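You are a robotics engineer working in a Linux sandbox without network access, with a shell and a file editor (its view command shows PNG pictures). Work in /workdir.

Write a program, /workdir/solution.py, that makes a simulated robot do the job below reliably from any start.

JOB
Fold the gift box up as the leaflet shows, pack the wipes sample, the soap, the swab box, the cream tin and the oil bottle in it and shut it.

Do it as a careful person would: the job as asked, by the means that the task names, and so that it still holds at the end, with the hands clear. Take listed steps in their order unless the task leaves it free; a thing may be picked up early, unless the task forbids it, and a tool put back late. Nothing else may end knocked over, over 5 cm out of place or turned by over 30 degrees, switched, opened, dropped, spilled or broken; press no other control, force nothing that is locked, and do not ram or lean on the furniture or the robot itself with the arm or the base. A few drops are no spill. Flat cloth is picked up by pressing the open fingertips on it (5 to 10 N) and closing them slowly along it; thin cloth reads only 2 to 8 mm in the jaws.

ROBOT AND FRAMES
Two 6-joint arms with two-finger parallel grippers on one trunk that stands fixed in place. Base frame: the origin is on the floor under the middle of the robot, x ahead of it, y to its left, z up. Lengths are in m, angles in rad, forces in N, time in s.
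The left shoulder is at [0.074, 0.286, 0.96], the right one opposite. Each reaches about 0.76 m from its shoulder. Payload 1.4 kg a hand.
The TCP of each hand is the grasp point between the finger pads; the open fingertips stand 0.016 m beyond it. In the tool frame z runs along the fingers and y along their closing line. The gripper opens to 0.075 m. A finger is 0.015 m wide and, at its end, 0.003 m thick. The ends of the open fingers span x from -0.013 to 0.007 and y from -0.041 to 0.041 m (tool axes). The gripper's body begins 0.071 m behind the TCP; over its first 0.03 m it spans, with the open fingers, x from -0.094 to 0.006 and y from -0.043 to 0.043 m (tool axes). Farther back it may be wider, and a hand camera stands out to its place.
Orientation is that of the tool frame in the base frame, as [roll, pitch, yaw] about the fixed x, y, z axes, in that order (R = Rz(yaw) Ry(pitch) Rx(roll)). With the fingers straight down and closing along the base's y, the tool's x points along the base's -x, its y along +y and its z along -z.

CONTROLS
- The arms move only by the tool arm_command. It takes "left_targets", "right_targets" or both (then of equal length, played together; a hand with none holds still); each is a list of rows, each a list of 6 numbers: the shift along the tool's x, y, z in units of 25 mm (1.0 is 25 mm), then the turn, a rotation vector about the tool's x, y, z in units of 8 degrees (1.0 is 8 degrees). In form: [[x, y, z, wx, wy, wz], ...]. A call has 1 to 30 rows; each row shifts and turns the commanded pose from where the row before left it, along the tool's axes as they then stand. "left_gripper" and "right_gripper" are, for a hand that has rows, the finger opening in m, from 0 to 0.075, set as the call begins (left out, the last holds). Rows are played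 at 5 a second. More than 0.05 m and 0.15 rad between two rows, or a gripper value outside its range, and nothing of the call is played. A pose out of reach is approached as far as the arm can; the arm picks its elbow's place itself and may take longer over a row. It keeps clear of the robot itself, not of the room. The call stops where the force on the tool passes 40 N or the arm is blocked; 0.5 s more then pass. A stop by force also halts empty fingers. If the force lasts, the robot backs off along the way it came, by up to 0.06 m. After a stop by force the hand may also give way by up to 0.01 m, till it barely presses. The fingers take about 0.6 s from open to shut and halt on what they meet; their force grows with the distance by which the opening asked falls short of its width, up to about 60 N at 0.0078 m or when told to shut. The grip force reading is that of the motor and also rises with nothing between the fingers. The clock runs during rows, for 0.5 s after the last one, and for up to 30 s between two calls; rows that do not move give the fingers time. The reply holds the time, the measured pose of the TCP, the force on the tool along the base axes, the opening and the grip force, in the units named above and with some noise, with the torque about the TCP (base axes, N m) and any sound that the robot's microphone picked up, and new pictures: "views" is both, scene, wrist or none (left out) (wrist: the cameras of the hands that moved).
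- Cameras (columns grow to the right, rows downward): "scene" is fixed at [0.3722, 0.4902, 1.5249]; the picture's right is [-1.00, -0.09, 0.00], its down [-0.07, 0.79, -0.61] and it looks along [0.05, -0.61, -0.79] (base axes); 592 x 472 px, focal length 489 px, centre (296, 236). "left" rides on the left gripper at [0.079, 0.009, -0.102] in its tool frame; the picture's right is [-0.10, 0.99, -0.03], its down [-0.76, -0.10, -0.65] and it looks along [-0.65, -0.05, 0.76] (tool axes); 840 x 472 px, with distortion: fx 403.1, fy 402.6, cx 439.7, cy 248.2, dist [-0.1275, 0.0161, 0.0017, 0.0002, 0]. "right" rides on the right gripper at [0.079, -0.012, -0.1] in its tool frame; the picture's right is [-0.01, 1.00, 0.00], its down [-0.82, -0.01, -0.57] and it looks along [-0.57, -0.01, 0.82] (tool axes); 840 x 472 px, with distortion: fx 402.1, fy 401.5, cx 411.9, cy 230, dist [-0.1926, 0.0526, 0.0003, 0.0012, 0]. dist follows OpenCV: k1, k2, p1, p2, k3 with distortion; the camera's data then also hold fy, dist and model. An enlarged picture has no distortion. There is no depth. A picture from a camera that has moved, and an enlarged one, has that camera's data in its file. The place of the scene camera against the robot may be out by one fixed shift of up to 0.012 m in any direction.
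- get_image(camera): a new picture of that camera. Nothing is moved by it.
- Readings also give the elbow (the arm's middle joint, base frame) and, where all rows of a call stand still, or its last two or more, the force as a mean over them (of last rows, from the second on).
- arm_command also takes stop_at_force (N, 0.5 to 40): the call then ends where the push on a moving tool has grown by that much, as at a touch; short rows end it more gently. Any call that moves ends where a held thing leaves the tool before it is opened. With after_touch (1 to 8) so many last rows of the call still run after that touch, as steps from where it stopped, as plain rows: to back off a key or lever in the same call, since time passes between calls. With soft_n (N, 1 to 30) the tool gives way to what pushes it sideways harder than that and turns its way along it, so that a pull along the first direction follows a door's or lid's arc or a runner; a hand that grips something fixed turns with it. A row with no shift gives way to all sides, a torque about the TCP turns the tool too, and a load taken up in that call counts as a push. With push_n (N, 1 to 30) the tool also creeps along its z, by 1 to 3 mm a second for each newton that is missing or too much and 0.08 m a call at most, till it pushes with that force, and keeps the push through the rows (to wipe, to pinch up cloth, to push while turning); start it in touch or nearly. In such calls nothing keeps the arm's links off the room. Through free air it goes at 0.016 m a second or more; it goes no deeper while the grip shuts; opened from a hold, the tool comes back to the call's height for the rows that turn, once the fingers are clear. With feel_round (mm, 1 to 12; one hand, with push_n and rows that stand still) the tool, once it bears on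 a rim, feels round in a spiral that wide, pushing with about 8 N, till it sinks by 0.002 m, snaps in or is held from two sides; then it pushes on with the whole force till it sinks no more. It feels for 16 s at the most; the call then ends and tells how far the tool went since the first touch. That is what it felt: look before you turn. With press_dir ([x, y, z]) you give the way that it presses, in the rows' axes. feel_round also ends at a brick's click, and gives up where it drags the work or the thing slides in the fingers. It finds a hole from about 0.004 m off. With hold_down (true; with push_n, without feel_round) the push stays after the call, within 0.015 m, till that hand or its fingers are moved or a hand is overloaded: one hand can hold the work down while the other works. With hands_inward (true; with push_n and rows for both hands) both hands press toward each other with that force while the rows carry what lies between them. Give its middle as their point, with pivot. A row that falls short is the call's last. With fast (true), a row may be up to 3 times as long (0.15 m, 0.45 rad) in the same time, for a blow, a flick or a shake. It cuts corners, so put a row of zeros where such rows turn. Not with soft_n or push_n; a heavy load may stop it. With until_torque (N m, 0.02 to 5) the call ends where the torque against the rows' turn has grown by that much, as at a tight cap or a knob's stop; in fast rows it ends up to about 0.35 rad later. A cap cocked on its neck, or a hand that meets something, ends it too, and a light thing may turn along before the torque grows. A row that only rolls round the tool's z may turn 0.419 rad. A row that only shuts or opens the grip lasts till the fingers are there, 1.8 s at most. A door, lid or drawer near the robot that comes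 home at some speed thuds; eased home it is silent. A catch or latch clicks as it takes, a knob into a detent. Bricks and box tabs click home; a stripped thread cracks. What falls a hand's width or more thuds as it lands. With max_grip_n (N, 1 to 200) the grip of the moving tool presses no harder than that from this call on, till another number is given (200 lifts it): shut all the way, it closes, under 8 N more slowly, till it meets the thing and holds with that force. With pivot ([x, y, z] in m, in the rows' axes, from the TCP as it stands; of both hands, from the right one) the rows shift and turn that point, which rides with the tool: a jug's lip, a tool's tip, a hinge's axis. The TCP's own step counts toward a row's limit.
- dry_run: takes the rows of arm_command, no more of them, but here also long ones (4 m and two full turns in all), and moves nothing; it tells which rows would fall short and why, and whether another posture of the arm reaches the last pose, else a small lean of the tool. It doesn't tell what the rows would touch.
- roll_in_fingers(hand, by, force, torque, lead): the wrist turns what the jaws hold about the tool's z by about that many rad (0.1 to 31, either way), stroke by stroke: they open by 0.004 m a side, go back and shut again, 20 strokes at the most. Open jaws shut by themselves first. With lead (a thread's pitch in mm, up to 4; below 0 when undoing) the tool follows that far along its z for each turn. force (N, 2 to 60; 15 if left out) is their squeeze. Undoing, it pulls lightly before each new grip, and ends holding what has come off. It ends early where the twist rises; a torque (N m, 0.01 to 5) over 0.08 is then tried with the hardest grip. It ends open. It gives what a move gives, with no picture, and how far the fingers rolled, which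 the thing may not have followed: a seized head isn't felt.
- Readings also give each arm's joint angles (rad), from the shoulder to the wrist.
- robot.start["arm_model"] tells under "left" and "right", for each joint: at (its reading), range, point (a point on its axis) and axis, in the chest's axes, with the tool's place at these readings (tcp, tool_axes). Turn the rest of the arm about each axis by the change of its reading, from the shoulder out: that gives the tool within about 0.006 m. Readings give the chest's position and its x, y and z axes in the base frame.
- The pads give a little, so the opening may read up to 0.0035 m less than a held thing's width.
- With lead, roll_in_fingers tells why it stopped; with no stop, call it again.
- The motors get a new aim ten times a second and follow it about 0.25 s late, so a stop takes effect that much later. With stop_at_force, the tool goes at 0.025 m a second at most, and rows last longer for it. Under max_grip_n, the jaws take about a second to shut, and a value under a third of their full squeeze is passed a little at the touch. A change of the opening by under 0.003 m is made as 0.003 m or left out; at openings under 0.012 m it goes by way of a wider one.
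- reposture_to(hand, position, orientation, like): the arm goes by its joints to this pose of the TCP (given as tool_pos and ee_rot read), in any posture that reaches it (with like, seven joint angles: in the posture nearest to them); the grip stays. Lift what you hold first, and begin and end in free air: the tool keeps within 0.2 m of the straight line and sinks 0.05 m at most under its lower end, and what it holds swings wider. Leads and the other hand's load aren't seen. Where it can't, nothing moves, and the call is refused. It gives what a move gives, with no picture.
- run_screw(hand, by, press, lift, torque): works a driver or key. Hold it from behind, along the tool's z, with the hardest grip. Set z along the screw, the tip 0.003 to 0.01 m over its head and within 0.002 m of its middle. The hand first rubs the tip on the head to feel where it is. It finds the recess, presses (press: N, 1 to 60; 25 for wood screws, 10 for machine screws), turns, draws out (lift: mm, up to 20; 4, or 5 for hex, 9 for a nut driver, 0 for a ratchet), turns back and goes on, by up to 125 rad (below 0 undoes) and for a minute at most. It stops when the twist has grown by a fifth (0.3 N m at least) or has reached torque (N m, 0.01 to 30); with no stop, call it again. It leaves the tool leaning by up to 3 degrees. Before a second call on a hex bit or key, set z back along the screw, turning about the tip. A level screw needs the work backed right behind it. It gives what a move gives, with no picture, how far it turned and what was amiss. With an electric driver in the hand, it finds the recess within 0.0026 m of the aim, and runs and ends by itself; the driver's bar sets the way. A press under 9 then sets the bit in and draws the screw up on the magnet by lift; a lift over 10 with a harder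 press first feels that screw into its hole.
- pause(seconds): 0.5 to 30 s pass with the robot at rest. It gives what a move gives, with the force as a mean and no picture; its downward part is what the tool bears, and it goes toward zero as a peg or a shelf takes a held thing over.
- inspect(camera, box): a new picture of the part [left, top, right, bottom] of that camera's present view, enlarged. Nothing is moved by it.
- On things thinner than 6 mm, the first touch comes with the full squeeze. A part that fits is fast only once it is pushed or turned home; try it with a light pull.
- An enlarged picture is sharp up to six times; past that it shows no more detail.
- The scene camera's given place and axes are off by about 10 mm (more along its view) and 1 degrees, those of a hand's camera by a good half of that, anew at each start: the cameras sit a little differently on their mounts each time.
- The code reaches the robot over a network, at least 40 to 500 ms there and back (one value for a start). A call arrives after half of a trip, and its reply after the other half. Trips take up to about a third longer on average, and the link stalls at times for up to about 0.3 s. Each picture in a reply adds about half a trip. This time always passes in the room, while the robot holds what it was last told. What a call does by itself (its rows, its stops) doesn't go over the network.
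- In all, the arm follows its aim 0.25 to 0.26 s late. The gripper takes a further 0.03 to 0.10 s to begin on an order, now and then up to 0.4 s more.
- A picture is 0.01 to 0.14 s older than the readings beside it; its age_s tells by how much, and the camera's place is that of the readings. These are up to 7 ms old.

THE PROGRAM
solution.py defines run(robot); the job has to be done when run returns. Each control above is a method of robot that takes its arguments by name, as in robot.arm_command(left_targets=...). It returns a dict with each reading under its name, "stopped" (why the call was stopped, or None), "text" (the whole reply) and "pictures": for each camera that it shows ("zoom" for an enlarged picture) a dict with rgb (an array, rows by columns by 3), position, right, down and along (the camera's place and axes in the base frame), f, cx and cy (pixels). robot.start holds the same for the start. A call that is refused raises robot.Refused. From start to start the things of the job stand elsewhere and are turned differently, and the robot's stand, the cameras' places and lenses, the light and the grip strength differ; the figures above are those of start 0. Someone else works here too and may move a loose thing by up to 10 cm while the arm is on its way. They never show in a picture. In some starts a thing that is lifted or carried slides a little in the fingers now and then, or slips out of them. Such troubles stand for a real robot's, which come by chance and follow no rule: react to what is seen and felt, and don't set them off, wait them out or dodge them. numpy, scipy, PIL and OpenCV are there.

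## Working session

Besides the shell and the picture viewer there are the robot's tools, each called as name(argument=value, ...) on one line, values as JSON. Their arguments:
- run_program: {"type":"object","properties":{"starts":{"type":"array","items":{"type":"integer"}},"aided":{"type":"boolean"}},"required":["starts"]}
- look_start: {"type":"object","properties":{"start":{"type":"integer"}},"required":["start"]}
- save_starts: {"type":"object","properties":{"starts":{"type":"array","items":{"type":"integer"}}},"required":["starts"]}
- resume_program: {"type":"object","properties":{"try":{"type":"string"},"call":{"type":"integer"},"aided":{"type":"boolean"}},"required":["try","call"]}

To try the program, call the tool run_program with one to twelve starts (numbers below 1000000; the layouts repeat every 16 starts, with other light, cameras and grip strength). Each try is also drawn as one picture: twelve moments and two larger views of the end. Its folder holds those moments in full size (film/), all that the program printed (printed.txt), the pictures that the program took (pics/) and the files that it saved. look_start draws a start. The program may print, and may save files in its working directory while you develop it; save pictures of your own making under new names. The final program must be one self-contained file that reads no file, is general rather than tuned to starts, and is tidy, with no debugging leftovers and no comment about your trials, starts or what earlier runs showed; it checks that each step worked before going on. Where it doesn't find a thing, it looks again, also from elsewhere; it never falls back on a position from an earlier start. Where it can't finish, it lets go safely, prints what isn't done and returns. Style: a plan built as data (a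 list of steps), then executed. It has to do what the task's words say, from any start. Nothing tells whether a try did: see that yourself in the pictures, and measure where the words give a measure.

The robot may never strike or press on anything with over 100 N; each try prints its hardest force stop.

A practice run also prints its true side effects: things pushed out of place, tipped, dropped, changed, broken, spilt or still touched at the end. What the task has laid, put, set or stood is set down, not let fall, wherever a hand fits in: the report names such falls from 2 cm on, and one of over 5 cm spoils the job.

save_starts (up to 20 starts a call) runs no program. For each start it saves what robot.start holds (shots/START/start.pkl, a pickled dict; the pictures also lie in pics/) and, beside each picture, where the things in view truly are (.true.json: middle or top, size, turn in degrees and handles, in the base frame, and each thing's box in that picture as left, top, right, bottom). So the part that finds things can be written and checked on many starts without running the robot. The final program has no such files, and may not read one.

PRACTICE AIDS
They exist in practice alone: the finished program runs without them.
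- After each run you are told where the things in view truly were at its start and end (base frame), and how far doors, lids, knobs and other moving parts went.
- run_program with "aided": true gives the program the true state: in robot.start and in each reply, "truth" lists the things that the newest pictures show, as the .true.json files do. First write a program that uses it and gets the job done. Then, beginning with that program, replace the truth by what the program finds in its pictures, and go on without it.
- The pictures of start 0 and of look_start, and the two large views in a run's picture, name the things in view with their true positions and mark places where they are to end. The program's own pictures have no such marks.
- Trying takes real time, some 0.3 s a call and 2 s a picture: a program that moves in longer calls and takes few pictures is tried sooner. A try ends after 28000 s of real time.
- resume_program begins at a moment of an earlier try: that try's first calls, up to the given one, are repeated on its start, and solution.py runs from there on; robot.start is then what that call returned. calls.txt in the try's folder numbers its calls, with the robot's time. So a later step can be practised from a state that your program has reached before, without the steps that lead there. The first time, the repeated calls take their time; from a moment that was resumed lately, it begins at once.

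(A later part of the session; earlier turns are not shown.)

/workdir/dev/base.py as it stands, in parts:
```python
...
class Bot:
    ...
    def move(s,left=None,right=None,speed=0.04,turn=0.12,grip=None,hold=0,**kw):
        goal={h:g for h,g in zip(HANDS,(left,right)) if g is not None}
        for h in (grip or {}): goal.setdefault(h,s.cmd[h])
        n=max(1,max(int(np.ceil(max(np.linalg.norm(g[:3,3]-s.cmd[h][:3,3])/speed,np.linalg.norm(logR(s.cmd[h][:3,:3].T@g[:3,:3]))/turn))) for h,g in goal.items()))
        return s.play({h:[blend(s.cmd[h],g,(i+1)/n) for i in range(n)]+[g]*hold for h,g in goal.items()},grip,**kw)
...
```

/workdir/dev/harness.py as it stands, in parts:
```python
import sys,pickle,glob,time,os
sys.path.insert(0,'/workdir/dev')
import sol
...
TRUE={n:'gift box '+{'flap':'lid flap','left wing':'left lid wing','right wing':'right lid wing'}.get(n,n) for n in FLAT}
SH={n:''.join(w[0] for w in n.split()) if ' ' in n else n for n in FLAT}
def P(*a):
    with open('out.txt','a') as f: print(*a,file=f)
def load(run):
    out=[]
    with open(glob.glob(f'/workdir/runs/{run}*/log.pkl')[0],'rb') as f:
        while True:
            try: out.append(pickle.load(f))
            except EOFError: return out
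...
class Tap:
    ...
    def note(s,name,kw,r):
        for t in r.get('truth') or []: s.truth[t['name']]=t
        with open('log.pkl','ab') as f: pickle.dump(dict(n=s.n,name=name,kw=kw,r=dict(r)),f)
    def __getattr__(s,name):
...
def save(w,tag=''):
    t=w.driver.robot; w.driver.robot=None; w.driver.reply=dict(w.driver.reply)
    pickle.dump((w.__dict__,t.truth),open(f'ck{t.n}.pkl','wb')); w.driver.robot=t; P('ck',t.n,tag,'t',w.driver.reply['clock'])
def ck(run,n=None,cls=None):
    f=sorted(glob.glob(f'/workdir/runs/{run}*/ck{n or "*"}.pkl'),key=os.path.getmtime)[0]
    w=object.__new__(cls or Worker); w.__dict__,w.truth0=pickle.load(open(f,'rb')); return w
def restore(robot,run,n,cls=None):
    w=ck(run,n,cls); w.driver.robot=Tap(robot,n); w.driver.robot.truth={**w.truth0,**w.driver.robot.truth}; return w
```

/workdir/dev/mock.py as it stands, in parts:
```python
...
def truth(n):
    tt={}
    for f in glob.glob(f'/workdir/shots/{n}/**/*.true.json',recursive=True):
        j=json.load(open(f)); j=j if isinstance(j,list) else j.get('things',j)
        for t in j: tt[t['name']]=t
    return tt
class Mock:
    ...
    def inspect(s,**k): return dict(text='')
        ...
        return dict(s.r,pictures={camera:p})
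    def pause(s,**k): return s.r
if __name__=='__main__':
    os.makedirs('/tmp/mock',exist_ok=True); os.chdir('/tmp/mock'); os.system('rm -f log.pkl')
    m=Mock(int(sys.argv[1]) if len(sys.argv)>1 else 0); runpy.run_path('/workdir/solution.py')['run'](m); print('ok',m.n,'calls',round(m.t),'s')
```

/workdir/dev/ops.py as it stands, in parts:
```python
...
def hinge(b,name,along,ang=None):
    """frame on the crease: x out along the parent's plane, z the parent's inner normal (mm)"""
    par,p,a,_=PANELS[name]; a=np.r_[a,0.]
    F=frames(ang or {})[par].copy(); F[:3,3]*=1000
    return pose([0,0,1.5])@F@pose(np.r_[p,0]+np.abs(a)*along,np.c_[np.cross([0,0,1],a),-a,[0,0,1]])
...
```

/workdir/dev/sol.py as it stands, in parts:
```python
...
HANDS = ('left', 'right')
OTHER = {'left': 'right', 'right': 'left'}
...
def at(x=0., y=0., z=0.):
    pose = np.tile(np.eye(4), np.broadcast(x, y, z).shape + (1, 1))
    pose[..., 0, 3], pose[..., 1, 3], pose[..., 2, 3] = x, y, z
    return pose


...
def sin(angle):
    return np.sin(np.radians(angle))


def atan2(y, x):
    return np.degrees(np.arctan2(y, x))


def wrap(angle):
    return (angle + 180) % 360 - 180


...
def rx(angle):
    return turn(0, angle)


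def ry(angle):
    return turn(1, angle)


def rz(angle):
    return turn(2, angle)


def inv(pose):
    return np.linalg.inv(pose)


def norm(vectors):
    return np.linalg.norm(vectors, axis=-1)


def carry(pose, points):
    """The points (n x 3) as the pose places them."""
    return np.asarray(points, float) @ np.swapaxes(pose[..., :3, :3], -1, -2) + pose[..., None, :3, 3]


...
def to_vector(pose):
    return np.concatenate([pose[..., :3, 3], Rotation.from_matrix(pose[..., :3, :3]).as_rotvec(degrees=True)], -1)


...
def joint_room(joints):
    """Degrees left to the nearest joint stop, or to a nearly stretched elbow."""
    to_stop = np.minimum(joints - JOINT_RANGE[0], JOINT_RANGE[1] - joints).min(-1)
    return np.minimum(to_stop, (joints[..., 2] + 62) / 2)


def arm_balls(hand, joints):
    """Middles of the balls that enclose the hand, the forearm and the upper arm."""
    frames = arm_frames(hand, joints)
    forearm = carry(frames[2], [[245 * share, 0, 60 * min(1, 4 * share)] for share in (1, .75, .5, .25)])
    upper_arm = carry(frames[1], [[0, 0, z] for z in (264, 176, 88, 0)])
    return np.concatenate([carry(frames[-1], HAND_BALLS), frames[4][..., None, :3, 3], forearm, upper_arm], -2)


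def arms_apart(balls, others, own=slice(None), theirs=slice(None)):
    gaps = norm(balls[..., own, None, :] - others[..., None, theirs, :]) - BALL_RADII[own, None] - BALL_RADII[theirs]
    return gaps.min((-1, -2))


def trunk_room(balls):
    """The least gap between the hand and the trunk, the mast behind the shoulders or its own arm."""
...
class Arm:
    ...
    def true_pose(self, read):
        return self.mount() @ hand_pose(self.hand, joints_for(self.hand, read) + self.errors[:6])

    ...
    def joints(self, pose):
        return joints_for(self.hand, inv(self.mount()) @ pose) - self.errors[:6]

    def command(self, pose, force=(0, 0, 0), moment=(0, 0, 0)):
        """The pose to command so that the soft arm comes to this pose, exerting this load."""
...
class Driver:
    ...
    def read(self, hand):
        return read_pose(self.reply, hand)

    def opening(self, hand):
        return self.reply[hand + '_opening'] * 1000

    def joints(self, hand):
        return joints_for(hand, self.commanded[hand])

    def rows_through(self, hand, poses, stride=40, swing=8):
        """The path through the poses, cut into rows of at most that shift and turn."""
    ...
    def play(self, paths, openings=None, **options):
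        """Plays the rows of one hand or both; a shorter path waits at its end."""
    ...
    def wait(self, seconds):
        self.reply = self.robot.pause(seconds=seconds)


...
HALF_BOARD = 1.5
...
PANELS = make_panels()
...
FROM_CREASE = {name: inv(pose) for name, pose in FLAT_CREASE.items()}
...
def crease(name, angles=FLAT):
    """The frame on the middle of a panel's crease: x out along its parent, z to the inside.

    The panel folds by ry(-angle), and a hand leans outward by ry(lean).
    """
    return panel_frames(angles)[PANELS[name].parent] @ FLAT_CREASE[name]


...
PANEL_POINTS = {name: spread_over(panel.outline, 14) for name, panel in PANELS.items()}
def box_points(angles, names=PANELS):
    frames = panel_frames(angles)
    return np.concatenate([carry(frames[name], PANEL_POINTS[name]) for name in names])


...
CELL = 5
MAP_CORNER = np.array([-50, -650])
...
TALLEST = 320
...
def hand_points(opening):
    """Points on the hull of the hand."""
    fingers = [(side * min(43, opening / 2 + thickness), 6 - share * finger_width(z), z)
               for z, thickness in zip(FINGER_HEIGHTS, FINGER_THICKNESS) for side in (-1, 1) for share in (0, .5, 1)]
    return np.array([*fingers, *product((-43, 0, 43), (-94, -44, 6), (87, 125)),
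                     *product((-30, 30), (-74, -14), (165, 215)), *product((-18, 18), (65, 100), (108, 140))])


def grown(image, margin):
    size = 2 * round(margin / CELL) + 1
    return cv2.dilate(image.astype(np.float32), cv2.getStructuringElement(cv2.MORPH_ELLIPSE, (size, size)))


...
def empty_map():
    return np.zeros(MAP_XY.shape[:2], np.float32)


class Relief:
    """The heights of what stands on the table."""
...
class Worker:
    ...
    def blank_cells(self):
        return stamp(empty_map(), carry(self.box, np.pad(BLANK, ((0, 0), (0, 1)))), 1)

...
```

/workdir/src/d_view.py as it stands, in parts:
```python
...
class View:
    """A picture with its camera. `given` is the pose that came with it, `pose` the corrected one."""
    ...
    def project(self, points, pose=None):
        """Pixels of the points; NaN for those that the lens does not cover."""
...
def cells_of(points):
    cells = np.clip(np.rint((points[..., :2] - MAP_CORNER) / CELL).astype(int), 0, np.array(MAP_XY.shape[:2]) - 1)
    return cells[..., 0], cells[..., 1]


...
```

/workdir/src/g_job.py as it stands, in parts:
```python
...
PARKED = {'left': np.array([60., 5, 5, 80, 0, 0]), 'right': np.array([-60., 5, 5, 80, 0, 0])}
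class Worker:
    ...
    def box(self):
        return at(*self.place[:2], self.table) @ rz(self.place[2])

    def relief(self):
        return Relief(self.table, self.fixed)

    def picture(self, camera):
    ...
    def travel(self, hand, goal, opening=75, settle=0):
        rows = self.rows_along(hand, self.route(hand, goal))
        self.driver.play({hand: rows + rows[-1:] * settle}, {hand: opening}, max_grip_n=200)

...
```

run_program(starts=[11,9,4,0], aided=true)

```text
start 11: the program ran to its end; ended at 126 s after 56 calls; force stops 0; side effects: none; picture: runs/032_start11/film.png
truly, at the start (base frame, m): gift box middle [0.465, 0.118, 0.733], turned 4.0 degrees; wipes sample middle [0.37, -0.156, 0.742], turned -147.0 degrees; gift box inside top [0.465, 0.12, 0.734], turned 4.0 degrees; soap middle [0.539, -0.197, 0.741], turned 61.0 degrees; swab box middle [0.269, -0.135, 0.74], turned -178.0 degrees; cream tin middle [0.5, -0.087, 0.74], turned 157.0 degrees; oil bottle middle [0.271, 0.061, 0.74], turned -46.0 degrees; gift box left side middle [0.322, 0.107, 0.733], turned to -0.0 degrees (shut 90.0, open 0.0); gift box left front ear middle [0.329, 0.018, 0.733], turned to -0.0 degrees (shut 90.0, open 0.0); gift box left back ear middle [0.315, 0.193, 0.733], turned to 0.0 degrees (shut 90.0, open 0.0); gift box front wall middle [0.472, 0.031, 0.733], turned to -0.1 degrees (shut 90.0, open 0.0); gift box back wall middle [0.459, 0.204, 0.733], turned to -0.0 degrees (shut 90.0, open 0.0); gift box wall top middle [0.474, 0.006, 0.733], turned to 0.0 degrees (shut 90.0, open 0.0); gift box left lid wing middle [0.319, 0.278, 0.733], turned to 0.0 degrees (shut 90.0, open 0.0); gift box inner wall middle [0.476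, -0.02, 0.733], turned to 0.0 degrees (shut 90.0, open 0.0); gift box lid middle [0.452, 0.286, 0.733], turned to 0.1 degrees (shut 90.0, open 0.0)
truly, at the end (base frame, m): gift box middle [0.465, 0.118, 0.733], turned 4.0 degrees; wipes sample middle [0.37, -0.156, 0.742], turned -147.0 degrees; soap middle [0.539, -0.197, 0.741], turned 61.0 degrees; cream tin middle [0.5, -0.087, 0.74], turned 157.0 degrees; oil bottle middle [0.271, 0.061, 0.74], turned -46.0 degrees; gift box left lid wing middle [0.319, 0.278, 0.733], turned to 0.0 degrees (shut 90.0, open 0.0); gift box lid middle [0.452, 0.286, 0.733], turned to 0.1 degrees (shut 90.0, open 0.0); gift box lid flap middle [0.446, 0.363, 0.733], turned to -0.0 degrees (shut 90.0, open 0.0); gift box back wall middle [0.459, 0.204, 0.733], turned to -0.0 degrees (shut 90.0, open 0.0); gift box left back ear middle [0.315, 0.193, 0.733], turned to 0.0 degrees (shut 90.0, open 0.0); gift box left side middle [0.322, 0.107, 0.733], turned to -0.0 degrees (shut 90.0, open 0.0); gift box right lid wing middle [0.585, 0.299, 0.733], turned to 0.0 degrees (shut 90.0, open 0.0); tub nozzle middle [0.412, 0.508, 0.744], turned -115.0 degrees; gift box right back ear middle [0.602, 0.215, 0.733], turned to 0.0 degrees (shut 90.0, open 0.0); gift box front wall middle [0.472, 0.031, 0.733], turned to -0.1 degrees (shut 90.0, open 0.0); gift box right side middle [0.609, 0.129, 0.733], turned to -0.0 degrees (shut 90.0, open 0.0)
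truly, parts that move: gift box left side turns from 90 (shut) to 0 (open) degrees: -0 at the start, -0 to -0 on the way, -0 at the end; gift box left front ear turns from 90 (shut) to 0 (open) degrees: -0 at the start, -0 to -0 on the way, -0 at the end; gift box left back ear turns from 90 (shut) to 0 (open) degrees: 0 at the start, 0 to 0 on the way, 0 at the end; gift box front wall turns from 90 (shut) to 0 (open) degrees: -0.1 at the start, -0.1 to -0.1 on the way, -0.1 at the end; gift box back wall turns from 90 (shut) to 0 (open) degrees: -0 at the start, -0 to -0 on the way, -0 at the end; gift box wall top turns from 90 (shut) to 0 (open) degrees: 0 at the start, 0 to 0 on the way, 0 at the end; gift box left lid wing turns from 90 (shut) to 0 (open) degrees: 0 at the start, 0 to 0 on the way, 0 at the end; gift box inner wall turns from 90 (shut) to 0 (open) degrees: 0 at the start, 0 to 0 on the way, 0 at the end

start 9: the program ran to its end; ended at 166 s after 63 calls; force stops 0; side effects: none; picture: runs/032_start9/film.png
truly, at the start (base frame, m): gift box middle [0.232, 0.374, 0.739], turned 117.0 degrees; wipes sample middle [0.474, 0.247, 0.748], turned 104.0 degrees; gift box inside top [0.23, 0.373, 0.741], turned 117.0 degrees; soap middle [0.296, -0.032, 0.747], turned -51.0 degrees; swab box middle [0.433, 0.181, 0.746], turned 135.0 degrees; cream tin middle [0.188, 0.14, 0.746], turned -153.0 degrees; oil bottle middle [0.333, 0.145, 0.746], turned 121.0 degrees; gift box front wall middle [0.309, 0.413, 0.739], turned to -0.1 degrees (shut 90.0, open 0.0); gift box wall top middle [0.332, 0.425, 0.739], turned to 0.0 degrees (shut 90.0, open 0.0); gift box inner wall middle [0.355, 0.436, 0.739], turned to 0.0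 degrees (shut 90.0, open 0.0); gift box right front ear middle [0.247, 0.543, 0.739], turned to -0.0 degrees (shut 90.0, open 0.0); gift box left front ear middle [0.377, 0.286, 0.739], turned to -0.0 degrees (shut 90.0, open 0.0); gift box right side middle [0.167, 0.502, 0.739], turned to -0.0 degrees (shut 90.0, open 0.0); gift box back wall middle [0.154, 0.335, 0.739], turned to -0.0 degrees (shut 90.0, open 0.0); gift box left side middle [0.297, 0.245, 0.739], turned to -0.0 degrees (shut 90.0, open 0.0); gift box left back ear middle [0.22, 0.206, 0.739], turned to 0.0 degrees (shut 90.0, open 0.0)
truly, at the end (base frame, m): gift box middle [0.232, 0.374, 0.739], turned 117.0 degrees; wipes sample middle [0.474, 0.247, 0.748], turned 104.0 degrees; gift box inside top [0.23, 0.373, 0.741], turned 117.0 degrees; soap middle [0.296, -0.032, 0.747], turned -51.0 degrees; swab box middle [0.433, 0.181, 0.746], turned 135.0 degrees; cream tin middle [0.188, 0.14, 0.746], turned -153.0 degrees; oil bottle middle [0.333, 0.145, 0.746], turned 121.0 degrees; gift box front wall middle [0.309, 0.413, 0.739], turned to -0.1 degrees (shut 90.0, open 0.0); gift box wall top middle [0.332, 0.425, 0.739], turned to 0.0 degrees (shut 90.0, open 0.0); gift box inner wall middle [0.355, 0.436, 0.739], turned to 0.0 degrees (shut 90.0, open 0.0); gift box right front ear middle [0.247, 0.543, 0.739], turned to -0.0 degrees (shut 90.0, open 0.0); gift box right side middle [0.167, 0.502, 0.739], turned to -0.0 degrees (shut 90.0, open 0.0); gift box back wall middle [0.154, 0.335, 0.739], turned to -0.0 degrees (shut 90.0, open 0.0); gift box left front ear middle [0.377, 0.286, 0.739], turned to -0.0 degrees (shut 90.0, open 0.0); gift box left side middle [0.297, 0.245,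 0.739], turned to -0.0 degrees (shut 90.0, open 0.0); gift box right back ear middle [0.09, 0.463, 0.739], turned to 0.0 degrees (shut 90.0, open 0.0)
truly, parts that move: gift box front wall turns from 90 (shut) to 0 (open) degrees: -0.1 at the start, -0.1 to -0.1 on the way, -0.1 at the end; gift box wall top turns from 90 (shut) to 0 (open) degrees: 0 at the start, 0 to 0 on the way, 0 at the end; gift box inner wall turns from 90 (shut) to 0 (open) degrees: 0 at the start, 0 to 0 on the way, 0 at the end; gift box right front ear turns from 90 (shut) to 0 (open) degrees: -0 at the start, -0 to -0 on the way, -0 at the end; gift box left front ear turns from 90 (shut) to 0 (open) degrees: -0 at the start, -0 to -0 on the way, -0 at the end; gift box right side turns from 90 (shut) to 0 (open) degrees: -0 at the start, -0 to -0 on the way, -0 at the end; gift box back wall turns from 90 (shut) to 0 (open) degrees: -0 at the start, -0 to -0 on the way, -0 at the end; gift box left side turns from 90 (shut) to 0 (open) degrees: -0 at the start, -0 to -0 on the way, -0 at the end

start 4: the program ran to its end; ended at 121 s after 56 calls; force stops 0; side effects: none; picture: runs/032_start4/film.png
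truly, at the start (base frame, m): gift box middle [0.336, 0.264, 0.732], turned 76.0 degrees; wipes sample middle [0.553, 0.061, 0.742], turned 102.0 degrees; gift box inside top [0.334, 0.265, 0.734], turned 76.0 degrees; soap middle [0.461, 0.046, 0.741], turned -104.0 degrees; swab box middle [0.346, 0.05, 0.74], turned 135.0 degrees; cream tin middle [0.505, -0.052, 0.74], turned -154.0 degrees; oil bottle middle [0.393, -0.085, 0.74], turned 21.0 degrees; gift box back wall middle [0.252, 0.286, 0.732], turned to -0.0 degrees (shut 90.0, open 0.0); gift box lid middle [0.173, 0.306, 0.732], turned to 0.1 degrees (shut 90.0, open 0.0); gift box front wall middle [0.42, 0.243, 0.732], turned to -0.1 degrees (shut 90.0, open 0.0); gift box left side middle [0.301, 0.125, 0.732], turned to -0.0 degrees (shut 90.0, open 0.0); gift box left back ear middle [0.217, 0.146, 0.732], turned to 0.0 degrees (shut 90.0, open 0.0); gift box wall top middle [0.445, 0.237, 0.732], turned to 0.0 degrees (shut 90.0, open 0.0); gift box right side middle [0.371, 0.404, 0.732], turned to -0.0 degrees (shut 90.0, open 0.0); gift box right back ear middle [0.288, 0.425, 0.732], turned to 0.0 degrees (shut 90.0, open 0.0); gift box left lid wing middle [0.137, 0.177, 0.732], turned to 0.0 degrees (shut 90.0, open 0.0)
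truly, at the end (base frame, m): gift box middle [0.336, 0.264, 0.732], turned 76.0 degrees; wipes sample middle [0.553, 0.061, 0.742], turned 102.0 degrees; gift box inside top [0.334, 0.265, 0.734], turned 76.0 degrees; soap middle [0.461, 0.046, 0.741], turned -104.0 degrees; swab box middle [0.346, 0.05, 0.74], turned 135.0 degrees; cream tin middle [0.505, -0.052, 0.74], turned -154.0 degrees; oil bottle middle [0.393, -0.085, 0.74], turned 21.0 degrees; gift box front wall middle [0.42, 0.243, 0.732], turned to -0.1 degrees (shut 90.0, open 0.0); gift box wall top middle [0.445, 0.237, 0.732], turned to 0.0 degrees (shut 90.0, open 0.0); gift box back wall middle [0.252, 0.286, 0.732], turned to -0.0 degrees (shut 90.0, open 0.0); gift box right side middle [0.371, 0.404, 0.732], turned to -0.0 degrees (shut 90.0, open 0.0); gift box inner wall middle [0.47, 0.23, 0.732], turned to 0.0 degrees (shut 90.0, open 0.0); gift box right front ear middle [0.458, 0.382, 0.732], turned to -0.0 degrees (shut 90.0, open 0.0); gift box right back ear middle [0.288, 0.425, 0.732], turned to 0.0 degrees (shut 90.0, open 0.0); gift box left side middle [0.301, 0.125, 0.732], turned to -0.0 degrees (shut 90.0, open 0.0); gift box left front ear middle [0.387, 0.103, 0.732], turned to -0.0 degrees (shut 90.0, open 0.0)
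truly, parts that move: gift box back wall turns from 90 (shut) to 0 (open) degrees: -0 at the start, -0 to -0 on the way, -0 at the end; gift box lid turns from 90 (shut) to 0 (open) degrees: 0.1 at the start, 0.1 to 0.1 on the way, 0.1 at the end; gift box front wall turns from 90 (shut) to 0 (open) degrees: -0.1 at the start, -0.1 to -0.1 on the way, -0.1 at the end; gift box left side turns from 90 (shut) to 0 (open) degrees: -0 at the start, -0 to -0 on the way, -0 at the end; gift box left back ear turns from 90 (shut) to 0 (open) degrees: 0 at the start, 0 to 0 on the way, 0 at the end; gift box wall top turns from 90 (shut) to 0 (open) degrees: 0 at the start, 0 to 0 on the way, 0 at the end; gift box right side turns from 90 (shut) to 0 (open) degrees: -0 at the start, -0 to -0 on the way, -0 at the end; gift box right back ear turns from 90 (shut) to 0 (open) degrees: 0 at the start, 0 to 0 on the way, 0 at the end

start 0: the program ran to its end; ended at 124 s after 56 calls; force stops 0; side effects: none; picture: runs/032_start0/film.png
truly, at the start (base frame, m): gift box middle [0.414, 0.071, 0.737], turned -87.0 degrees; wipes sample middle [0.337, -0.27, 0.747], turned 70.0 degrees; gift box inside top [0.416, 0.071, 0.739], turned -87.0 degrees; soap middle [0.511, -0.357, 0.746], turned 128.0 degrees; swab box middle [0.572, -0.136, 0.745], turned 70.0 degrees; cream tin middle [0.36, -0.189, 0.745], turned 3.0 degrees; oil bottle middle [0.437, -0.3, 0.745], turned 75.0 degrees; gift box inner wall middle [0.276, 0.064, 0.737], turned to 0.0 degrees (shut 90.0, open 0.0); gift box wall top middle [0.301, 0.065, 0.737], turned to 0.0 degrees (shut 90.0, open 0.0); gift box front wall middle [0.327, 0.067, 0.737], turned to -0.1 degrees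 (shut 90.0, open 0.0); gift box right front ear middle [0.332, -0.077, 0.737], turned to -0.0 degrees (shut 90.0, open 0.0); gift box left front ear middle [0.318, 0.21, 0.737], turned to -0.0 degrees (shut 90.0, open 0.0); gift box right side middle [0.421, -0.073, 0.737], turned to -0.0 degrees (shut 90.0, open 0.0); gift box left side middle [0.407, 0.215, 0.737], turned to -0.0 degrees (shut 90.0, open 0.0); gift box back wall middle [0.501, 0.075, 0.737], turned to -0.0 degrees (shut 90.0, open 0.0); gift box right back ear middle [0.507, -0.069, 0.737], turned to 0.0 degrees (shut 90.0, open 0.0)
truly, at the end (base frame, m): gift box middle [0.414, 0.071, 0.737], turned -87.0 degrees; wipes sample middle [0.337, -0.27, 0.747], turned 70.0 degrees; gift box inside top [0.416, 0.071, 0.739], turned -87.0 degrees; soap middle [0.511, -0.357, 0.746], turned 128.0 degrees; swab box middle [0.572, -0.136, 0.745], turned 70.0 degrees; cream tin middle [0.36, -0.189, 0.745], turned 3.0 degrees; oil bottle middle [0.437, -0.3, 0.745], turned 75.0 degrees; gift box wall top middle [0.301, 0.065, 0.737], turned to 0.0 degrees (shut 90.0, open 0.0); gift box front wall middle [0.327, 0.067, 0.737], turned to -0.1 degrees (shut 90.0, open 0.0); gift box inner wall middle [0.276, 0.064, 0.737], turned to 0.0 degrees (shut 90.0, open 0.0); gift box left front ear middle [0.318, 0.21, 0.737], turned to -0.0 degrees (shut 90.0, open 0.0); gift box left side middle [0.407, 0.215, 0.737], turned to -0.0 degrees (shut 90.0, open 0.0); gift box right front ear middle [0.332, -0.077, 0.737], turned to -0.0 degrees (shut 90.0, open 0.0); gift box back wall middle [0.501, 0.075, 0.737], turned to -0.0 degrees (shut 90.0, open 0.0); gift box right side middle [0.421, -0.073, 0.737],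 turned to -0.0 degrees (shut 90.0, open 0.0); gift box left back ear middle [0.493, 0.218, 0.737], turned to 0.0 degrees (shut 90.0, open 0.0)
truly, parts that move: gift box inner wall turns from 90 (shut) to 0 (open) degrees: 0 at the start, 0 to 0 on the way, 0 at the end; gift box wall top turns from 90 (shut) to 0 (open) degrees: 0 at the start, 0 to 0 on the way, 0 at the end; gift box front wall turns from 90 (shut) to 0 (open) degrees: -0.1 at the start, -0.1 to -0.1 on the way, -0.1 at the end; gift box right front ear turns from 90 (shut) to 0 (open) degrees: -0 at the start, -0 to -0 on the way, -0 at the end; gift box left front ear turns from 90 (shut) to 0 (open) degrees: -0 at the start, -0 to -0 on the way, -0 at the end; gift box right side turns from 90 (shut) to 0 (open) degrees: -0 at the start, -0 to -0 on the way, -0 at the end; gift box left side turns from 90 (shut) to 0 (open) degrees: -0 at the start, -0 to -0 on the way, -0 at the end; gift box back wall turns from 90 (shut) to 0 (open) degrees: -0 at the start, -0 to -0 on the way, -0 at the end
```

```bash
cd /workdir && dev/o 4; cat > dev/showmap.py <<'P'
import sys; sys.path.insert(0,'/workdir/dev')
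from harness import *
def draw(w,T=None):
    im=np.zeros(w.fixed.shape+(3,),np.uint8); im[w.support>0]=(90,110,90)
    h=w.fixed; m=h>0; im[m]=cv2.applyColorMap(np.uint8(np.clip(h/TALLEST,0,1)*255),cv2.COLORMAP_JET)[m]
    im[w.blank_cells()>0]=(200,170,230)
    im=cv2.resize(im,None,fx=2,fy=2,interpolation=cv2.INTER_NEAREST)
    for n,t in (T or {}).items():
        if 'gift' not in n and 'centre' in t:
            c=(np.array(t['centre'][:2])*1000-MAP_CORNER)/CELL*2; cv2.circle(im,(int(c[1]),int(c[0])),3,(255,255,255),-1)
    return np.ascontiguousarray(im[::-1,::-1])
if __name__=='__main__':
    ims=[]
    for r in sys.argv[1:]:
        w=ck(r); im=draw(w,w.truth0); cv2.putText(im,r,(5,15),0,.5,(255,255,255)); ims.append(im)
    while len(ims)%2: ims.append(ims[0]*0)
    cv2.imwrite('/tmp/map.png',np.vstack([np.hstack(ims[i:i+2]) for i in range(0,len(ims),2)]))
P
python dev/showmap.py 032_start11 032_start9 032_start4 032_start0
```

```text
== 032_start0
ck 56 t 123.8
[417.3 63.6 -88.] 734.1 box [414 71 737] -87 20 real 8358 124 13
[-1. 0.2 0.3 -2.9 1.3 0.2 -3. -3. 2.3 0.1 -0. -0.1 -3.7 2.7 1.9 0.2 -0. 0.1]
[0. 0.2 -0.1 1.1 -3.2 -1.8 3. 3. -2.3 -0.3 -0.3 0. 1.1 2.8 0.2 -0.5 -0.7 -0.2]
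== 032_start11
ck 56 t 126.3
[470.1 119.7 4.9] 730.9 box [465 118 733] 4 20 real 8358 125 12
[0.3 -0.4 0. 0. 0.3 -0.7 2.2 -0.4 -2.2 0.3 -0.1 0. 1.2 -2.5 10.9 0.3 0.1 -0.2]
[0.3 0.5 0.5 -2.5 -0.3 0.5 -2.2 0.4 2.2 -0.4 -0.8 0.1 3.5 3. -6.3 -0.2 -0.7 0.1]
== 032_start4
ck 56 t 120.9
[334.2 263.3 75.4] 729.0 box [336 264 732] 76 20 real 8358 122 13
[-0. 0.3 0.6 -0.9 -1.2 -0.8 -2.7 2.3 0. 0.3 -0.6 -0. 0.1 -1.7 8.7 -0.7 0.5 0.]
[-0.8 0.4 0.1 2.2 1.5 0.6 2.7 -2.3 -0. -0.5 -0.1 -0.1 -5.5 5.8 -2.7 0. -0.2 0.3]
== 032_start9
ck 63 t 165.0
[228.7 372.1 116.7] 739.2 box [232 374 739] 117 19 real 8358 163 14
[0.3 0.4 0.7 0.8 -1.9 0.7 1.5 -0.1 0.3 0.1 -1.1 0. -1.1 4. 3. -0.4 0.4 0.1]
[0.1 0.2 -0.6 1.5 -1. -1.8 -1.5 0.1 -0.3 -0.6 -0.4 0. 2. 1.1 -6.5 -0.8 0.1 -0.5]
```

View /tmp/map.png

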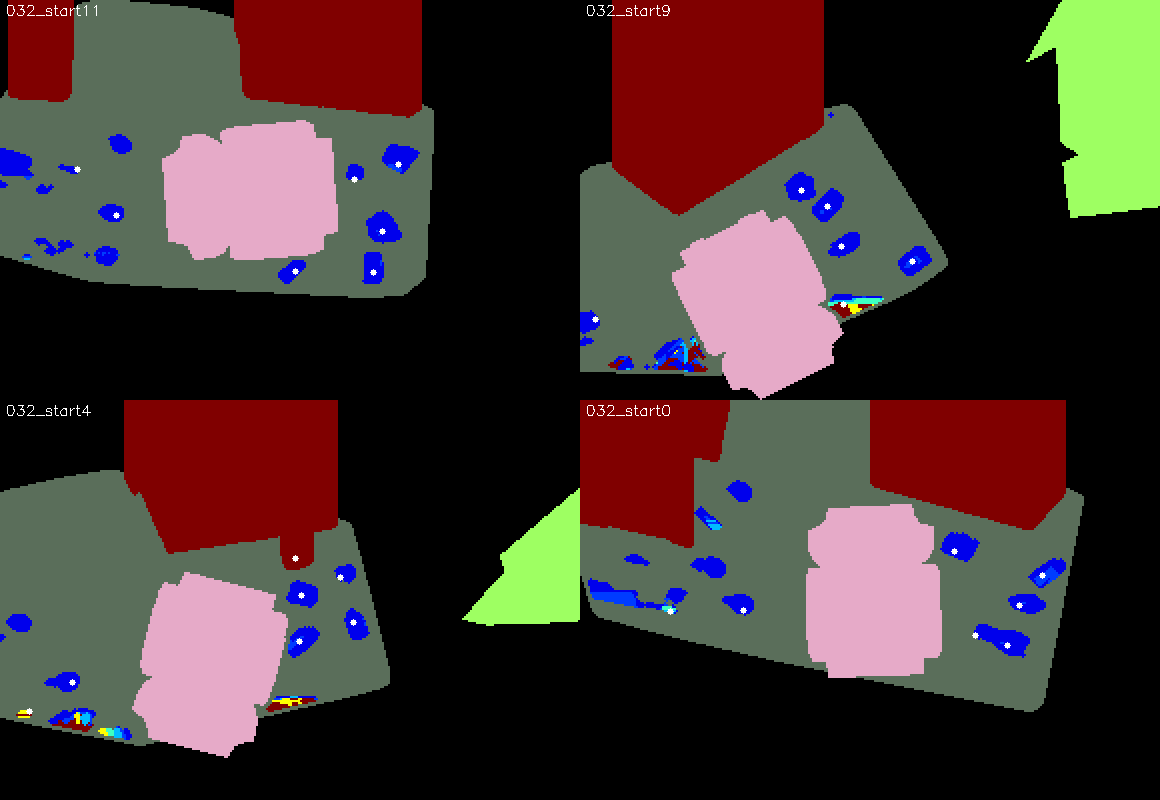

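```bash
cd /workdir
python - <<'P'
import sys; sys.path.insert(0,'dev')
from harness import *
L=load('032_start11')
r=L[-1]['r']; print([k for k in r]); print([t['name'] for t in r['truth']]); print(r['truth'][0]); print([t for t in r['truth'] if 'lid flap' in t['name']])
print([len(e['r'].get('truth') or []) for e in L])
print(L[-2]['r']['text'])
w=ck('032_start11'); print(sorted(w.truth0))
P
```

```text
['stopped', 'text', 'taken', 'truth', 'pictures']
['gift box', 'wipes sample', 'gift box inside', 'soap', 'swab box', 'cream tin', 'oil bottle', 'gift box left lid wing', 'gift box lid', 'gift box lid flap', 'gift box back wall', 'gift box left back ear', 'gift box left side', 'gift box right lid wing', 'tub nozzle', 'gift box right back ear']
{'name': 'gift box', 'centre': [0.465, 0.118, 0.733], 'size': [0.243, 0.128, 0.003], 'yaw': 4.0, 'tilt': 0, 'foot_top_z': [0.731, 0.735]}
[{'name': 'gift box lid flap', 'centre': [0.446, 0.363, 0.733], 'handles': [[0.446, 0.373, 0.733]], 'moves': 'turns', 'axis': [1.0, 0.08, 0.0], 'pivot': [0.448, 0.344, 0.733], 'now': -0.0, 'shut_open': [90.0, 0.0]}]
[16, 16, 16, 7, 16, 16, 15, 15, 16, 16, 16, 16, 15, 15, 16, 16, 16, 16, 16, 16, 16, 16, 16, 16, 16, 16, 16, 16, 16, 16, 16, 16, 16, 16, 16, 16, 16, 16, 16, 16, 16, 16, 16, 16, 16, 16, 16, 16, 16, 16, 16, 16, 16, 16, 16, 16, 16]
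clock: 126.3
left_tool_pos: [0.3817, 0.2945, 0.802]
left_ee_rot: [2.39, -0.457, 1.204]
left_ft_force: [-0.1, -0.2, 0.0]
left_mean force: [-0.08, 0.67, -0.54]
left_torque: [0.01, -0.02, -0.05]
left_opening: 0.075
left_grip_force: 0.0
left_joint angles: [0.276, 0.483, 0.0, 2.929, -1.094, 1.833, -1.96]
left_elbow: [0.197, 0.2609, 1.1939]
right_tool_pos: [0.1861, -0.5176, 0.9983]
right_ee_rot: [-3.14, 0.007, 2.093]
right_ft_force: [-0.4, -0.6, 0.2]
right_mean force: [-0.05, -0.11, 0.06]
right_torque: [0.01, 0.02, -0.01]
right_opening: 0.075
right_grip_force: 0.1
right_joint angles: [-1.045, 0.086, 0.0, 1.663, 1.388, 1.573, 0.003]
right_elbow: [0.0811, -0.337, 1.2233]
left joints allow a turn about the tool's z of: [0.0, -4.189]
chest position: [0.0002, 0.0002, 0.9601]
chest axes: [[1.0, 0.0, 0.0], [0.0, 1.0, 0.0], [0.0, 0.0, 1.0]]
['cream tin', 'gift box', 'gift box back wall', 'gift box front wall', 'gift box inner wall', 'gift box inside', 'gift box leaflet', 'gift box left back ear', 'gift box left front ear', 'gift box left lid wing', 'gift box left side', 'gift box lid', 'gift box lid flap', 'gift box right back ear', 'gift box right front ear', 'gift box right lid wing', 'gift box right side', 'gift box wall top', 'oil bottle', 'soap', 'swab box', 'tub nozzle', 'wipes roll', 'wipes sample']
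```

```bash
cd /workdir && cat > src/f_ops.py <<'E'
# ---------------------------------------------------------------- knacks
# A knack is a list of moves in the box's frame. `spin` (0 or 180) tells which way round the hand is.

@dataclass
class Key:
    """A pose of the hand and the load that it exerts; the force acts at `point`, else between the fingertips."""
    pose: np.ndarray
    force: tuple = (0, 0, 0)
    moment: tuple = (0, 0, 0)
    point: tuple = None

    def placed(self, frame):
        lever = np.zeros(3) if self.point is None else self.point - self.pose[:3, 3]
        return Key(frame @ self.pose, frame[:3, :3] @ self.force, frame[:3, :3] @ (self.moment + np.cross(lever, self.force)))


@dataclass
class Move:
    hand: str
    frame: np.ndarray
    keys: list
    opening: float = None
    squeeze: float = 200
    stride: float = 20
    swing: float = 5.7
    wait: float = 0
    holds: tuple = None
    arrive: bool = False

    def __post_init__(self):
        self.keys = [key.placed(self.frame) for key in self.keys]


def down(force):
    return 0, 0, -force


def inward(moment):
    """The moment that folds a panel, in the frame of its crease."""
    return 0, -moment, 0


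def ramp(value, full):
    return float(np.clip(value / full, 0, 1))


def arrive(hand, frame, pose, opening):
    return Move(hand, frame, [Key(pose)], opening, arrive=True)


def along_crease(name, x, y):
    """Where along a panel's crease this point of the flat blank lies."""
    return carry(FROM_CREASE[name], [[x, y, 0]])[0, 1]


def breadth(name):
    return carry(FROM_CREASE[name], PANEL_POINTS[name])[:, 0].max()


def nip_ear(angles, ear, hand, spin):
    """Bends a flat ear up: one fingertip stands behind its crease, the other finger rolls its edge up."""
    length, press, top = breadth(ear), 11, 38
    behind = 67.6 - length
    frame = crease(ear, angles) @ at(y=along_crease(ear, np.sign(PANELS[ear].hinge[0]) * 140, 0))
    stand = (-behind, 0, HALF_BOARD)

    def key(lean, opening, rise=0, force=0, moment=0):
        pose = at(z=rise) @ at(*stand) @ ry(lean) @ at(opening / 2 + 1) @ rz(spin)
        return Key(pose, (-.2 * force, 0, -force), inward(moment), stand)

    return [
        arrive(hand, frame, key(3, 74, 35).pose, 74),
        Move(hand, frame, [key(3.8, 74, *step) for step in ((13, 0), (6, 0), (2.5, 0), (0, 2), (0, 6), (0, press))]),
        Move(hand, frame, [key(3.8, 65, 0, press)] * 5, opening=0, squeeze=7),
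        Move(hand, frame, [key(-lean, 65, 0, press, 60 * ramp(lean, 15)) for lean in (8, 16, 24, top)], swing=1.2, holds=(45, 72)),
        Move(hand, frame, [key(-top, 65, *step) for step in ((0, press), (0, 7), (0, 3), (0, 0), (5, 0), (10, 0), (45, 0))], 75)]


def lever_side(angles, ear, hand, spin):
    """Starts a side wall's fold, holding its raised ear by the edges."""
    side, top = PANELS[ear].parent, 58
    frame = crease(side) @ at(y=along_crease(side, 0, np.sign(PANELS[ear].hinge[1]) * (35 + breadth(ear))))

    def key(angle, rise=1.5, force=0, moment=0):
        return Key(ry(-angle) @ at(23.3, 0, rise) @ rz(spin), down(force), inward(moment))

    return [
        arrive(hand, frame, key(0, 45).pose, 58),
        Move(hand, frame, [key(0, 15), key(0, 6), key(0, 1.5, 1), key(0, 1.5, 2)]),
        Move(hand, frame, [key(0, 1.5, .5)] * 5, opening=0, squeeze=20, holds=(33, 44)),
        Move(hand, frame, [key(angle, 1.5, 3, 220 * ramp(angle, 20)) for angle in np.linspace(0, top, 11)], swing=3),
        Move(hand, frame, [key(top - 24 * ease, 1.5, 3 * (1 - ease), 220 * (1 - ease)) for ease in (.25, .5, .75, 1)]),
        Move(hand, frame, [key(top - 24, 3)] * 3 + [key(top - 24, 50)], opening=50)]


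def clamp_over(angles, name, hand, spin, goal, moment, wait, lean=30, along=0):
    """Straddles a half-raised panel, shuts the fingers on its faces and leans it inward."""
    frame, start, grip = crease(name, angles) @ at(y=along), angles[name], 12
    lean = min(lean, 90 - start)
    spread = (breadth(name) - grip) * sin(90 - lean - start)
    astride = ry(-start) @ at(grip) @ ry(start + lean) @ at(spread / 2) @ rz(spin)

    def key(angle, load, out=0):
        return Key(ry(-angle) @ at(grip + out) @ ry(90) @ rz(spin), down(3 * load), inward(moment * load))

    shut = key(90 - lean, ramp(90 - lean - start, 20))
    return [
        arrive(hand, frame, astride @ at(z=55), spread + 22),
        Move(hand, frame, [Key(astride @ at(z=10)), Key(astride)]),
        Move(hand, frame, [shut] * 4, opening=0, squeeze=40, stride=3, holds=(.8, 9)),
        Move(hand, frame, [key(angle, ramp(angle - start, 20)) for angle in np.linspace(90 - lean, goal, 12)], wait=wait),
        Move(hand, frame, [key(goal - 30 * ease, 1 - ease) for ease in (.25, .5, .75, 1)]),
        Move(hand, frame, [key(goal - 30, 0)] * 2 + [key(goal - 30, 0, 55)], opening=25)]


def leaning(heading, lean, spin):
    """The hand's turn when it leans toward this heading."""
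    return rz(heading) @ ry(lean) @ rz(spin)


def hold_down(hand, x, y, stance, press=15):
    """Moves that press the card on the table with shut fingers, and moves that end this."""
    frame = at(x, y, 2 * HALF_BOARD)
    keys = [Key(at(z=rise) @ stance, down(force)) for rise, force in
            ((17, 0), (7, 0), (2, 0), (0, 3), (0, 8), (0, (8 + press) / 2), (0, press))]
    above = stance @ at(z=75)
    return [arrive(hand, frame, above, 0), Move(hand, frame, keys)], [Move(hand, frame, keys[-3::-2] + [Key(above)])]


def twist_ear(angles, ear, hand, spin, goal=158, wait=16, press=0):
    """Takes the ear of a standing side by its faces, from above, and turns it inward."""
    frame, start = crease(ear, angles), angles[ear]
    up = np.sign(frame[2, 1])
    upright = rx(-90 * up) @ rz(90 + spin)
    reach, depth = (34, 2) if upright[0, 1] < 0 else (45, -1)

    def key(angle, load=0, rise=0):
        pose = ry(-angle) @ at(reach) @ upright @ at(z=rise - depth)
        return Key(pose, -frame[2, :3] * press * load, inward(75 * load), (0, 0, 0))

    back = max(start, .62 * goal)
    return [
        arrive(hand, frame, key(start, 0, 50).pose, 26),
        Move(hand, frame, [key(start, 0, 10), key(start)]),
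        Move(hand, frame, [key(start)] * 3, opening=0, squeeze=40, holds=(.8, 6)),
        Move(hand, frame, [key(angle, ramp(angle - start, 20)) for angle in np.linspace(start, goal, 20)], swing=8.3, wait=wait),
        Move(hand, frame, [key(goal + (back - goal) * ease, 1 - ease) for ease in np.linspace(.125, 1, 8)], swing=8.3),
        Move(hand, frame, [key(back)] * 2 + [key(back, 0, 55)], opening=22)]
E
python - <<'P'
s=open('/workdir/src/g_job.py').read()
s+='''
    def do(self, move):
        arm, keys = self.arms[move.hand], [key.placed(self.box) for key in move.keys]
        if move.arrive:
            return self.travel(move.hand, arm.joints(keys[0].pose), move.opening)
        poses = [arm.command(key.pose, key.force, key.moment) for key in keys]
        rows = self.driver.rows_through(move.hand, poses, move.stride, move.swing)
        if move.opening is None:
            self.driver.play({move.hand: rows})
        else:
            self.driver.play({move.hand: rows}, {move.hand: move.opening}, max_grip_n=move.squeeze)
        if move.wait:
            self.driver.wait(move.wait)
'''
s=s.replace('''        return Relief(self.table, self.fixed)
''','''        heights = self.fixed.copy()
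        if self.place is not None:
            points = carry(self.box, box_points(self.angles))
            raised = empty_map()
            np.maximum.at(raised, cells_of(points), points[:, 2] - self.table)
            heights = np.maximum(heights, grown(raised, 10))
        return Relief(self.table, heights)
''')
open('/workdir/src/g_job.py','w').write(s)
s=open('/workdir/dev/harness.py').read()
s+='''
def true_place(T):
    b=T['gift box']; c=np.array(b['centre'])*1000; yaw=b['yaw']
    v=[]
    for k in ('front wall','back wall','left side','right side'):
        t=T.get(TRUE[k])
        if t and t.get('_n')==b.get('_n'):
            d=np.array(t['pivot'])*1000-c; h=PANELS[k].hinge; v.append((wrap(atan2(d[1],d[0])-atan2(h[1],h[0])-yaw),norm(np.array(h))**2))
    if v: yaw+=np.clip(sum(a*b for a,b in v)/(sum(b for a,b in v)+80**2),-.5,.5)
    return at(c[0],c[1],0)@rz(yaw)
class Aided(Worker):
    mock=False
    def anchor(s): 
        T=true_place(s.driver.robot.truth); s.fix=at(*s.place[:2])@rz(s.place[2])@inv(T)
    def zoom(s,pts):
        v=s.scene0; u=v.project(carry(s.box,pts)); lo,hi=u.min(0)-14,u.max(0)+14
        return s.driver.robot.inspect(camera='scene',box=[int(max(0,lo[0])),int(max(0,lo[1])),int(min(v.rgb.shape[1],hi[0])),int(min(v.rgb.shape[0],hi[1]))])
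    def sync(s):
        T=s.driver.robot.truth; B=s.fix@true_place(T); s.place=np.r_[B[:2,3],atan2(B[1,0],B[0,0])]
        s.angles={k:T[v]['now'] if v in T else 0 for k,v in TRUE.items()}
    def track(s,*names):
        if s.mock: return
        r=s.zoom(box_points(s.angles)); s.sync()
        miss=[n for n in names if TRUE[n] not in [t['name'] for t in r['truth']]]
        if miss: s.zoom(np.r_[box_points(s.angles,names),[[0,0,0]]]); s.sync()
    def say(s,hand,tag='',key=None):
        d=s.driver; r=d.reply; H=inv(s.box)@s.arms[hand].true_pose(d.read(hand)); F=-s.box[:3,:3].T@r.get(hand+'_mean force',r[hand+'_ft_force'])
        extra=[l for l in r['text'].split('\\n') if l and not l.startswith(('left_','right_','clock','chest','left joints','right joints'))]
        e='' if key is None else f"d{np.round(H[:3,3]-key.pose[:3,3]).astype(int)} {norm(to_vector(inv(H)@key.pose)[3:]):.0f}deg"
        T=d.robot.truth; now={k:T[v]['now'] for k,v in TRUE.items() if v in T}; last=getattr(s,'_last',{}); b=T['gift box']; now['box']=(*np.round(np.array(b['centre'])*1000).astype(int).tolist(),int(b['yaw']),b['tilt'])
        ch=[k for k in now if k not in last or np.abs(np.subtract(now[k],last[k])).max()>1.1]; s._last={**last,**{k:now[k] for k in ch}}
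        P(d.robot.n,tag,hand[0],e,'F',np.round(F).astype(int),f"o{d.opening(hand):.1f} g{r[hand+'_grip_force']:.0f}",*[f"{SH[k]}={now[k]:.0f}" if k!='box' else now[k] for k in ch if last or k=='box' or abs(now[k])>1],*extra)
    def perform(s,moves,shots=()):
        for i,m in enumerate(moves):
            q=s.arms[m.hand].joints(s.box@np.array([k.pose for k in m.keys])); b=arm_balls(m.hand,q)
            room=joint_room(q).min(),trunk_room(b).min(),arms_apart(b,arm_balls(OTHER[m.hand],s.driver.joints(OTHER[m.hand]))).min()
            if min(room)<0: P('TIGHT',i,m.hand,np.round(room),q[joint_room(q).argmin()])
            try: s.do(m)
            finally:
                if not s.mock and not m.arrive: s.say(m.hand,i,m.keys[-1])
            if i in shots and not s.mock: s.zoom(box_points(s.angles))
    def margin(s,moves):
        out=[]; last={h:PARKED[h] for h in HANDS}; rel=Relief(s.table,s.fixed); low=[]
        for m in moves:
            poses=s.box@np.array([k.pose for k in m.keys]); q=s.arms[m.hand].joints(poses); b=arm_balls(m.hand,q); last[m.hand]=q[-1]
            pts=carry(poses,hand_points(m.opening or 30)); top=rel.tops[5][cells_of(pts)]
            out.append((joint_room(q).min(),trunk_room(b).min(),arms_apart(b,arm_balls(OTHER[m.hand],last[OTHER[m.hand]])).min(),np.where(top>s.table+1,pts[...,2]-top+12,99).min()))
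        return np.min(out,0)
    def best(s,make,*options):
        c=[(s.margin(make(*o)),o) for o in product(*options)]; m,o=max(c,key=lambda x:min(x[0][0],*(x[0][1:]/2))); P('variant',o,np.round(m)); return make(*o)
    def park(s,*hands):
        for h in hands or HANDS:
            if np.abs(s.driver.joints(h)-PARKED[h]).max()>1: s.travel(h,PARKED[h])
    def solo(s,moves,**k):
        s.park(*[h for h in HANDS if h not in {m.hand for m in moves}] or ()) if len({m.hand for m in moves})<2 else None
        s.perform(moves,**k)
def resume(robot,run,n,cls=Aided):
    w=restore(robot,run,n,cls)
    if not hasattr(w,'fix'): w.anchor(); w.scene0=View(load(run)[0]['r']['pictures']['scene'])
    w.mock=hasattr(type(robot),'mock'); w._last={}
    if w.mock: robot.put(w)
    return w
'''
s=s.replace("s.truth[t['name']]=t\n","s.truth[t['name']]=dict(t,_n=s.n)\n")
s=s.replace("w.driver.robot.truth={**w.truth0,**w.driver.robot.truth}","w.driver.robot.truth={**w.truth0,**({} if hasattr(type(robot),'mock') else w.driver.robot.truth)}")
open('/workdir/dev/harness.py','w').write(s)
s=open('/workdir/dev/mock.py').read()
s=s.replace("    def pause(s,**k): return s.r\n","""    def pause(s,**k): s.t+=k['seconds']; return s.r
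    def put(s,w):
        import sol
        for h in HANDS:
            T=w.driver.commanded[h]@inv(sol.TOOL_TO_HAND); T[:3,3]/=1000; s.cmd[h]=T; s.q[h]=np.array(w.driver.reply[h+'_joint angles'])[[0,1,3,4,5,6]]
        s.r=dict(w.driver.reply)
""").replace("'calls',round(m.t),'s')","'calls',round(m.t),'s')").replace("os.system('rm -f log.pkl')","os.system('rm -f log.pkl out.txt'); import atexit; atexit.register(lambda:os.system('cat out.txt'))")
open('/workdir/dev/mock.py','w').write(s)
P
cat > solution.py <<'E'
import sys; sys.path.insert(0,'/workdir/dev')
from harness import *
def run(robot):
    w=resume(robot,'032_start11',56); SP=(0,180)
    for side in ('right','left'):
        ear=side+' back ear'; S=side+' side'
        w.track(ear,S); w.solo(w.best(lambda h,s:nip_ear(w.angles,ear,h,s),HANDS,SP))
        w.track(ear,S); w.solo(w.best(lambda h,s:lever_side(w.angles,ear,h,s),HANDS,SP))
        if w.mock: w.angles[S]=26
        w.track(ear,S); w.solo(w.best(lambda h,s,l:clamp_over(w.angles,S,h,s,133,220,22,l),HANDS,SP,(30,)))
        if w.mock: w.angles[S]=80
        save(w,side)
E
dev/build; python dev/mock.py 11 2>&1 | tail -20
```

```text
  File "/workdir/dev/harness.py", line 75, in perform
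    try: s.do(m)
         ~~~~^^^
  File "/workdir/dev/sol.py", line 966, in do
    return self.travel(move.hand, arm.joints(keys[0].pose), move.opening)
           ~~~~~~~~~~~^^^^^^^^^^^^^^^^^^^^^^^^^^^^^^^^^^^^^^^^^^^^^^^^^^^
  File "/workdir/dev/sol.py", line 878, in travel
    self.driver.play({hand: rows + rows[-1:] * settle}, {hand: opening}, max_grip_n=200)
    ~~~~~~~~~~~~~~~~^^^^^^^^^^^^^^^^^^^^^^^^^^^^^^^^^^^^^^^^^^^^^^^^^^^^^^^^^^^^^^^^^^^^
  File "/workdir/dev/sol.py", line 244, in play
    self.reply = self.robot.arm_command(**order, **options)
                 ~~~~~~~~~~~~~~~~~~~~~~^^^^^^^^^^^^^^^^^^^^
  File "/workdir/dev/harness.py", line 28, in f
    r=getattr(s.r,name)(**kw); s.n+=1; s.note(name,kw,r); return r
  File "/workdir/dev/mock.py", line 25, in arm_command
    s.cmd[h]=s.cmd[h]@pose(w[:3]*.025,rv(np.radians(w[3:]*8))); s.q[h],e=s.K[h].ik(s.cmd[h],s.q[h]); assert e<3e-3,(h,e,s.q[h])
                                                                                                            ^^^^^^
AssertionError: ('left', np.float64(0.009504296871462738), array([ 0.3,  0.6,  2.6, -0.8,  1.8, -2.1]))
variant ('left', 180) [ -49.   99.  467. -210.]
TIGHT 0 left [-49. 194. 504.] [ -9.5  63.3 -36.6  62.9  -3.5 166.6]
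```

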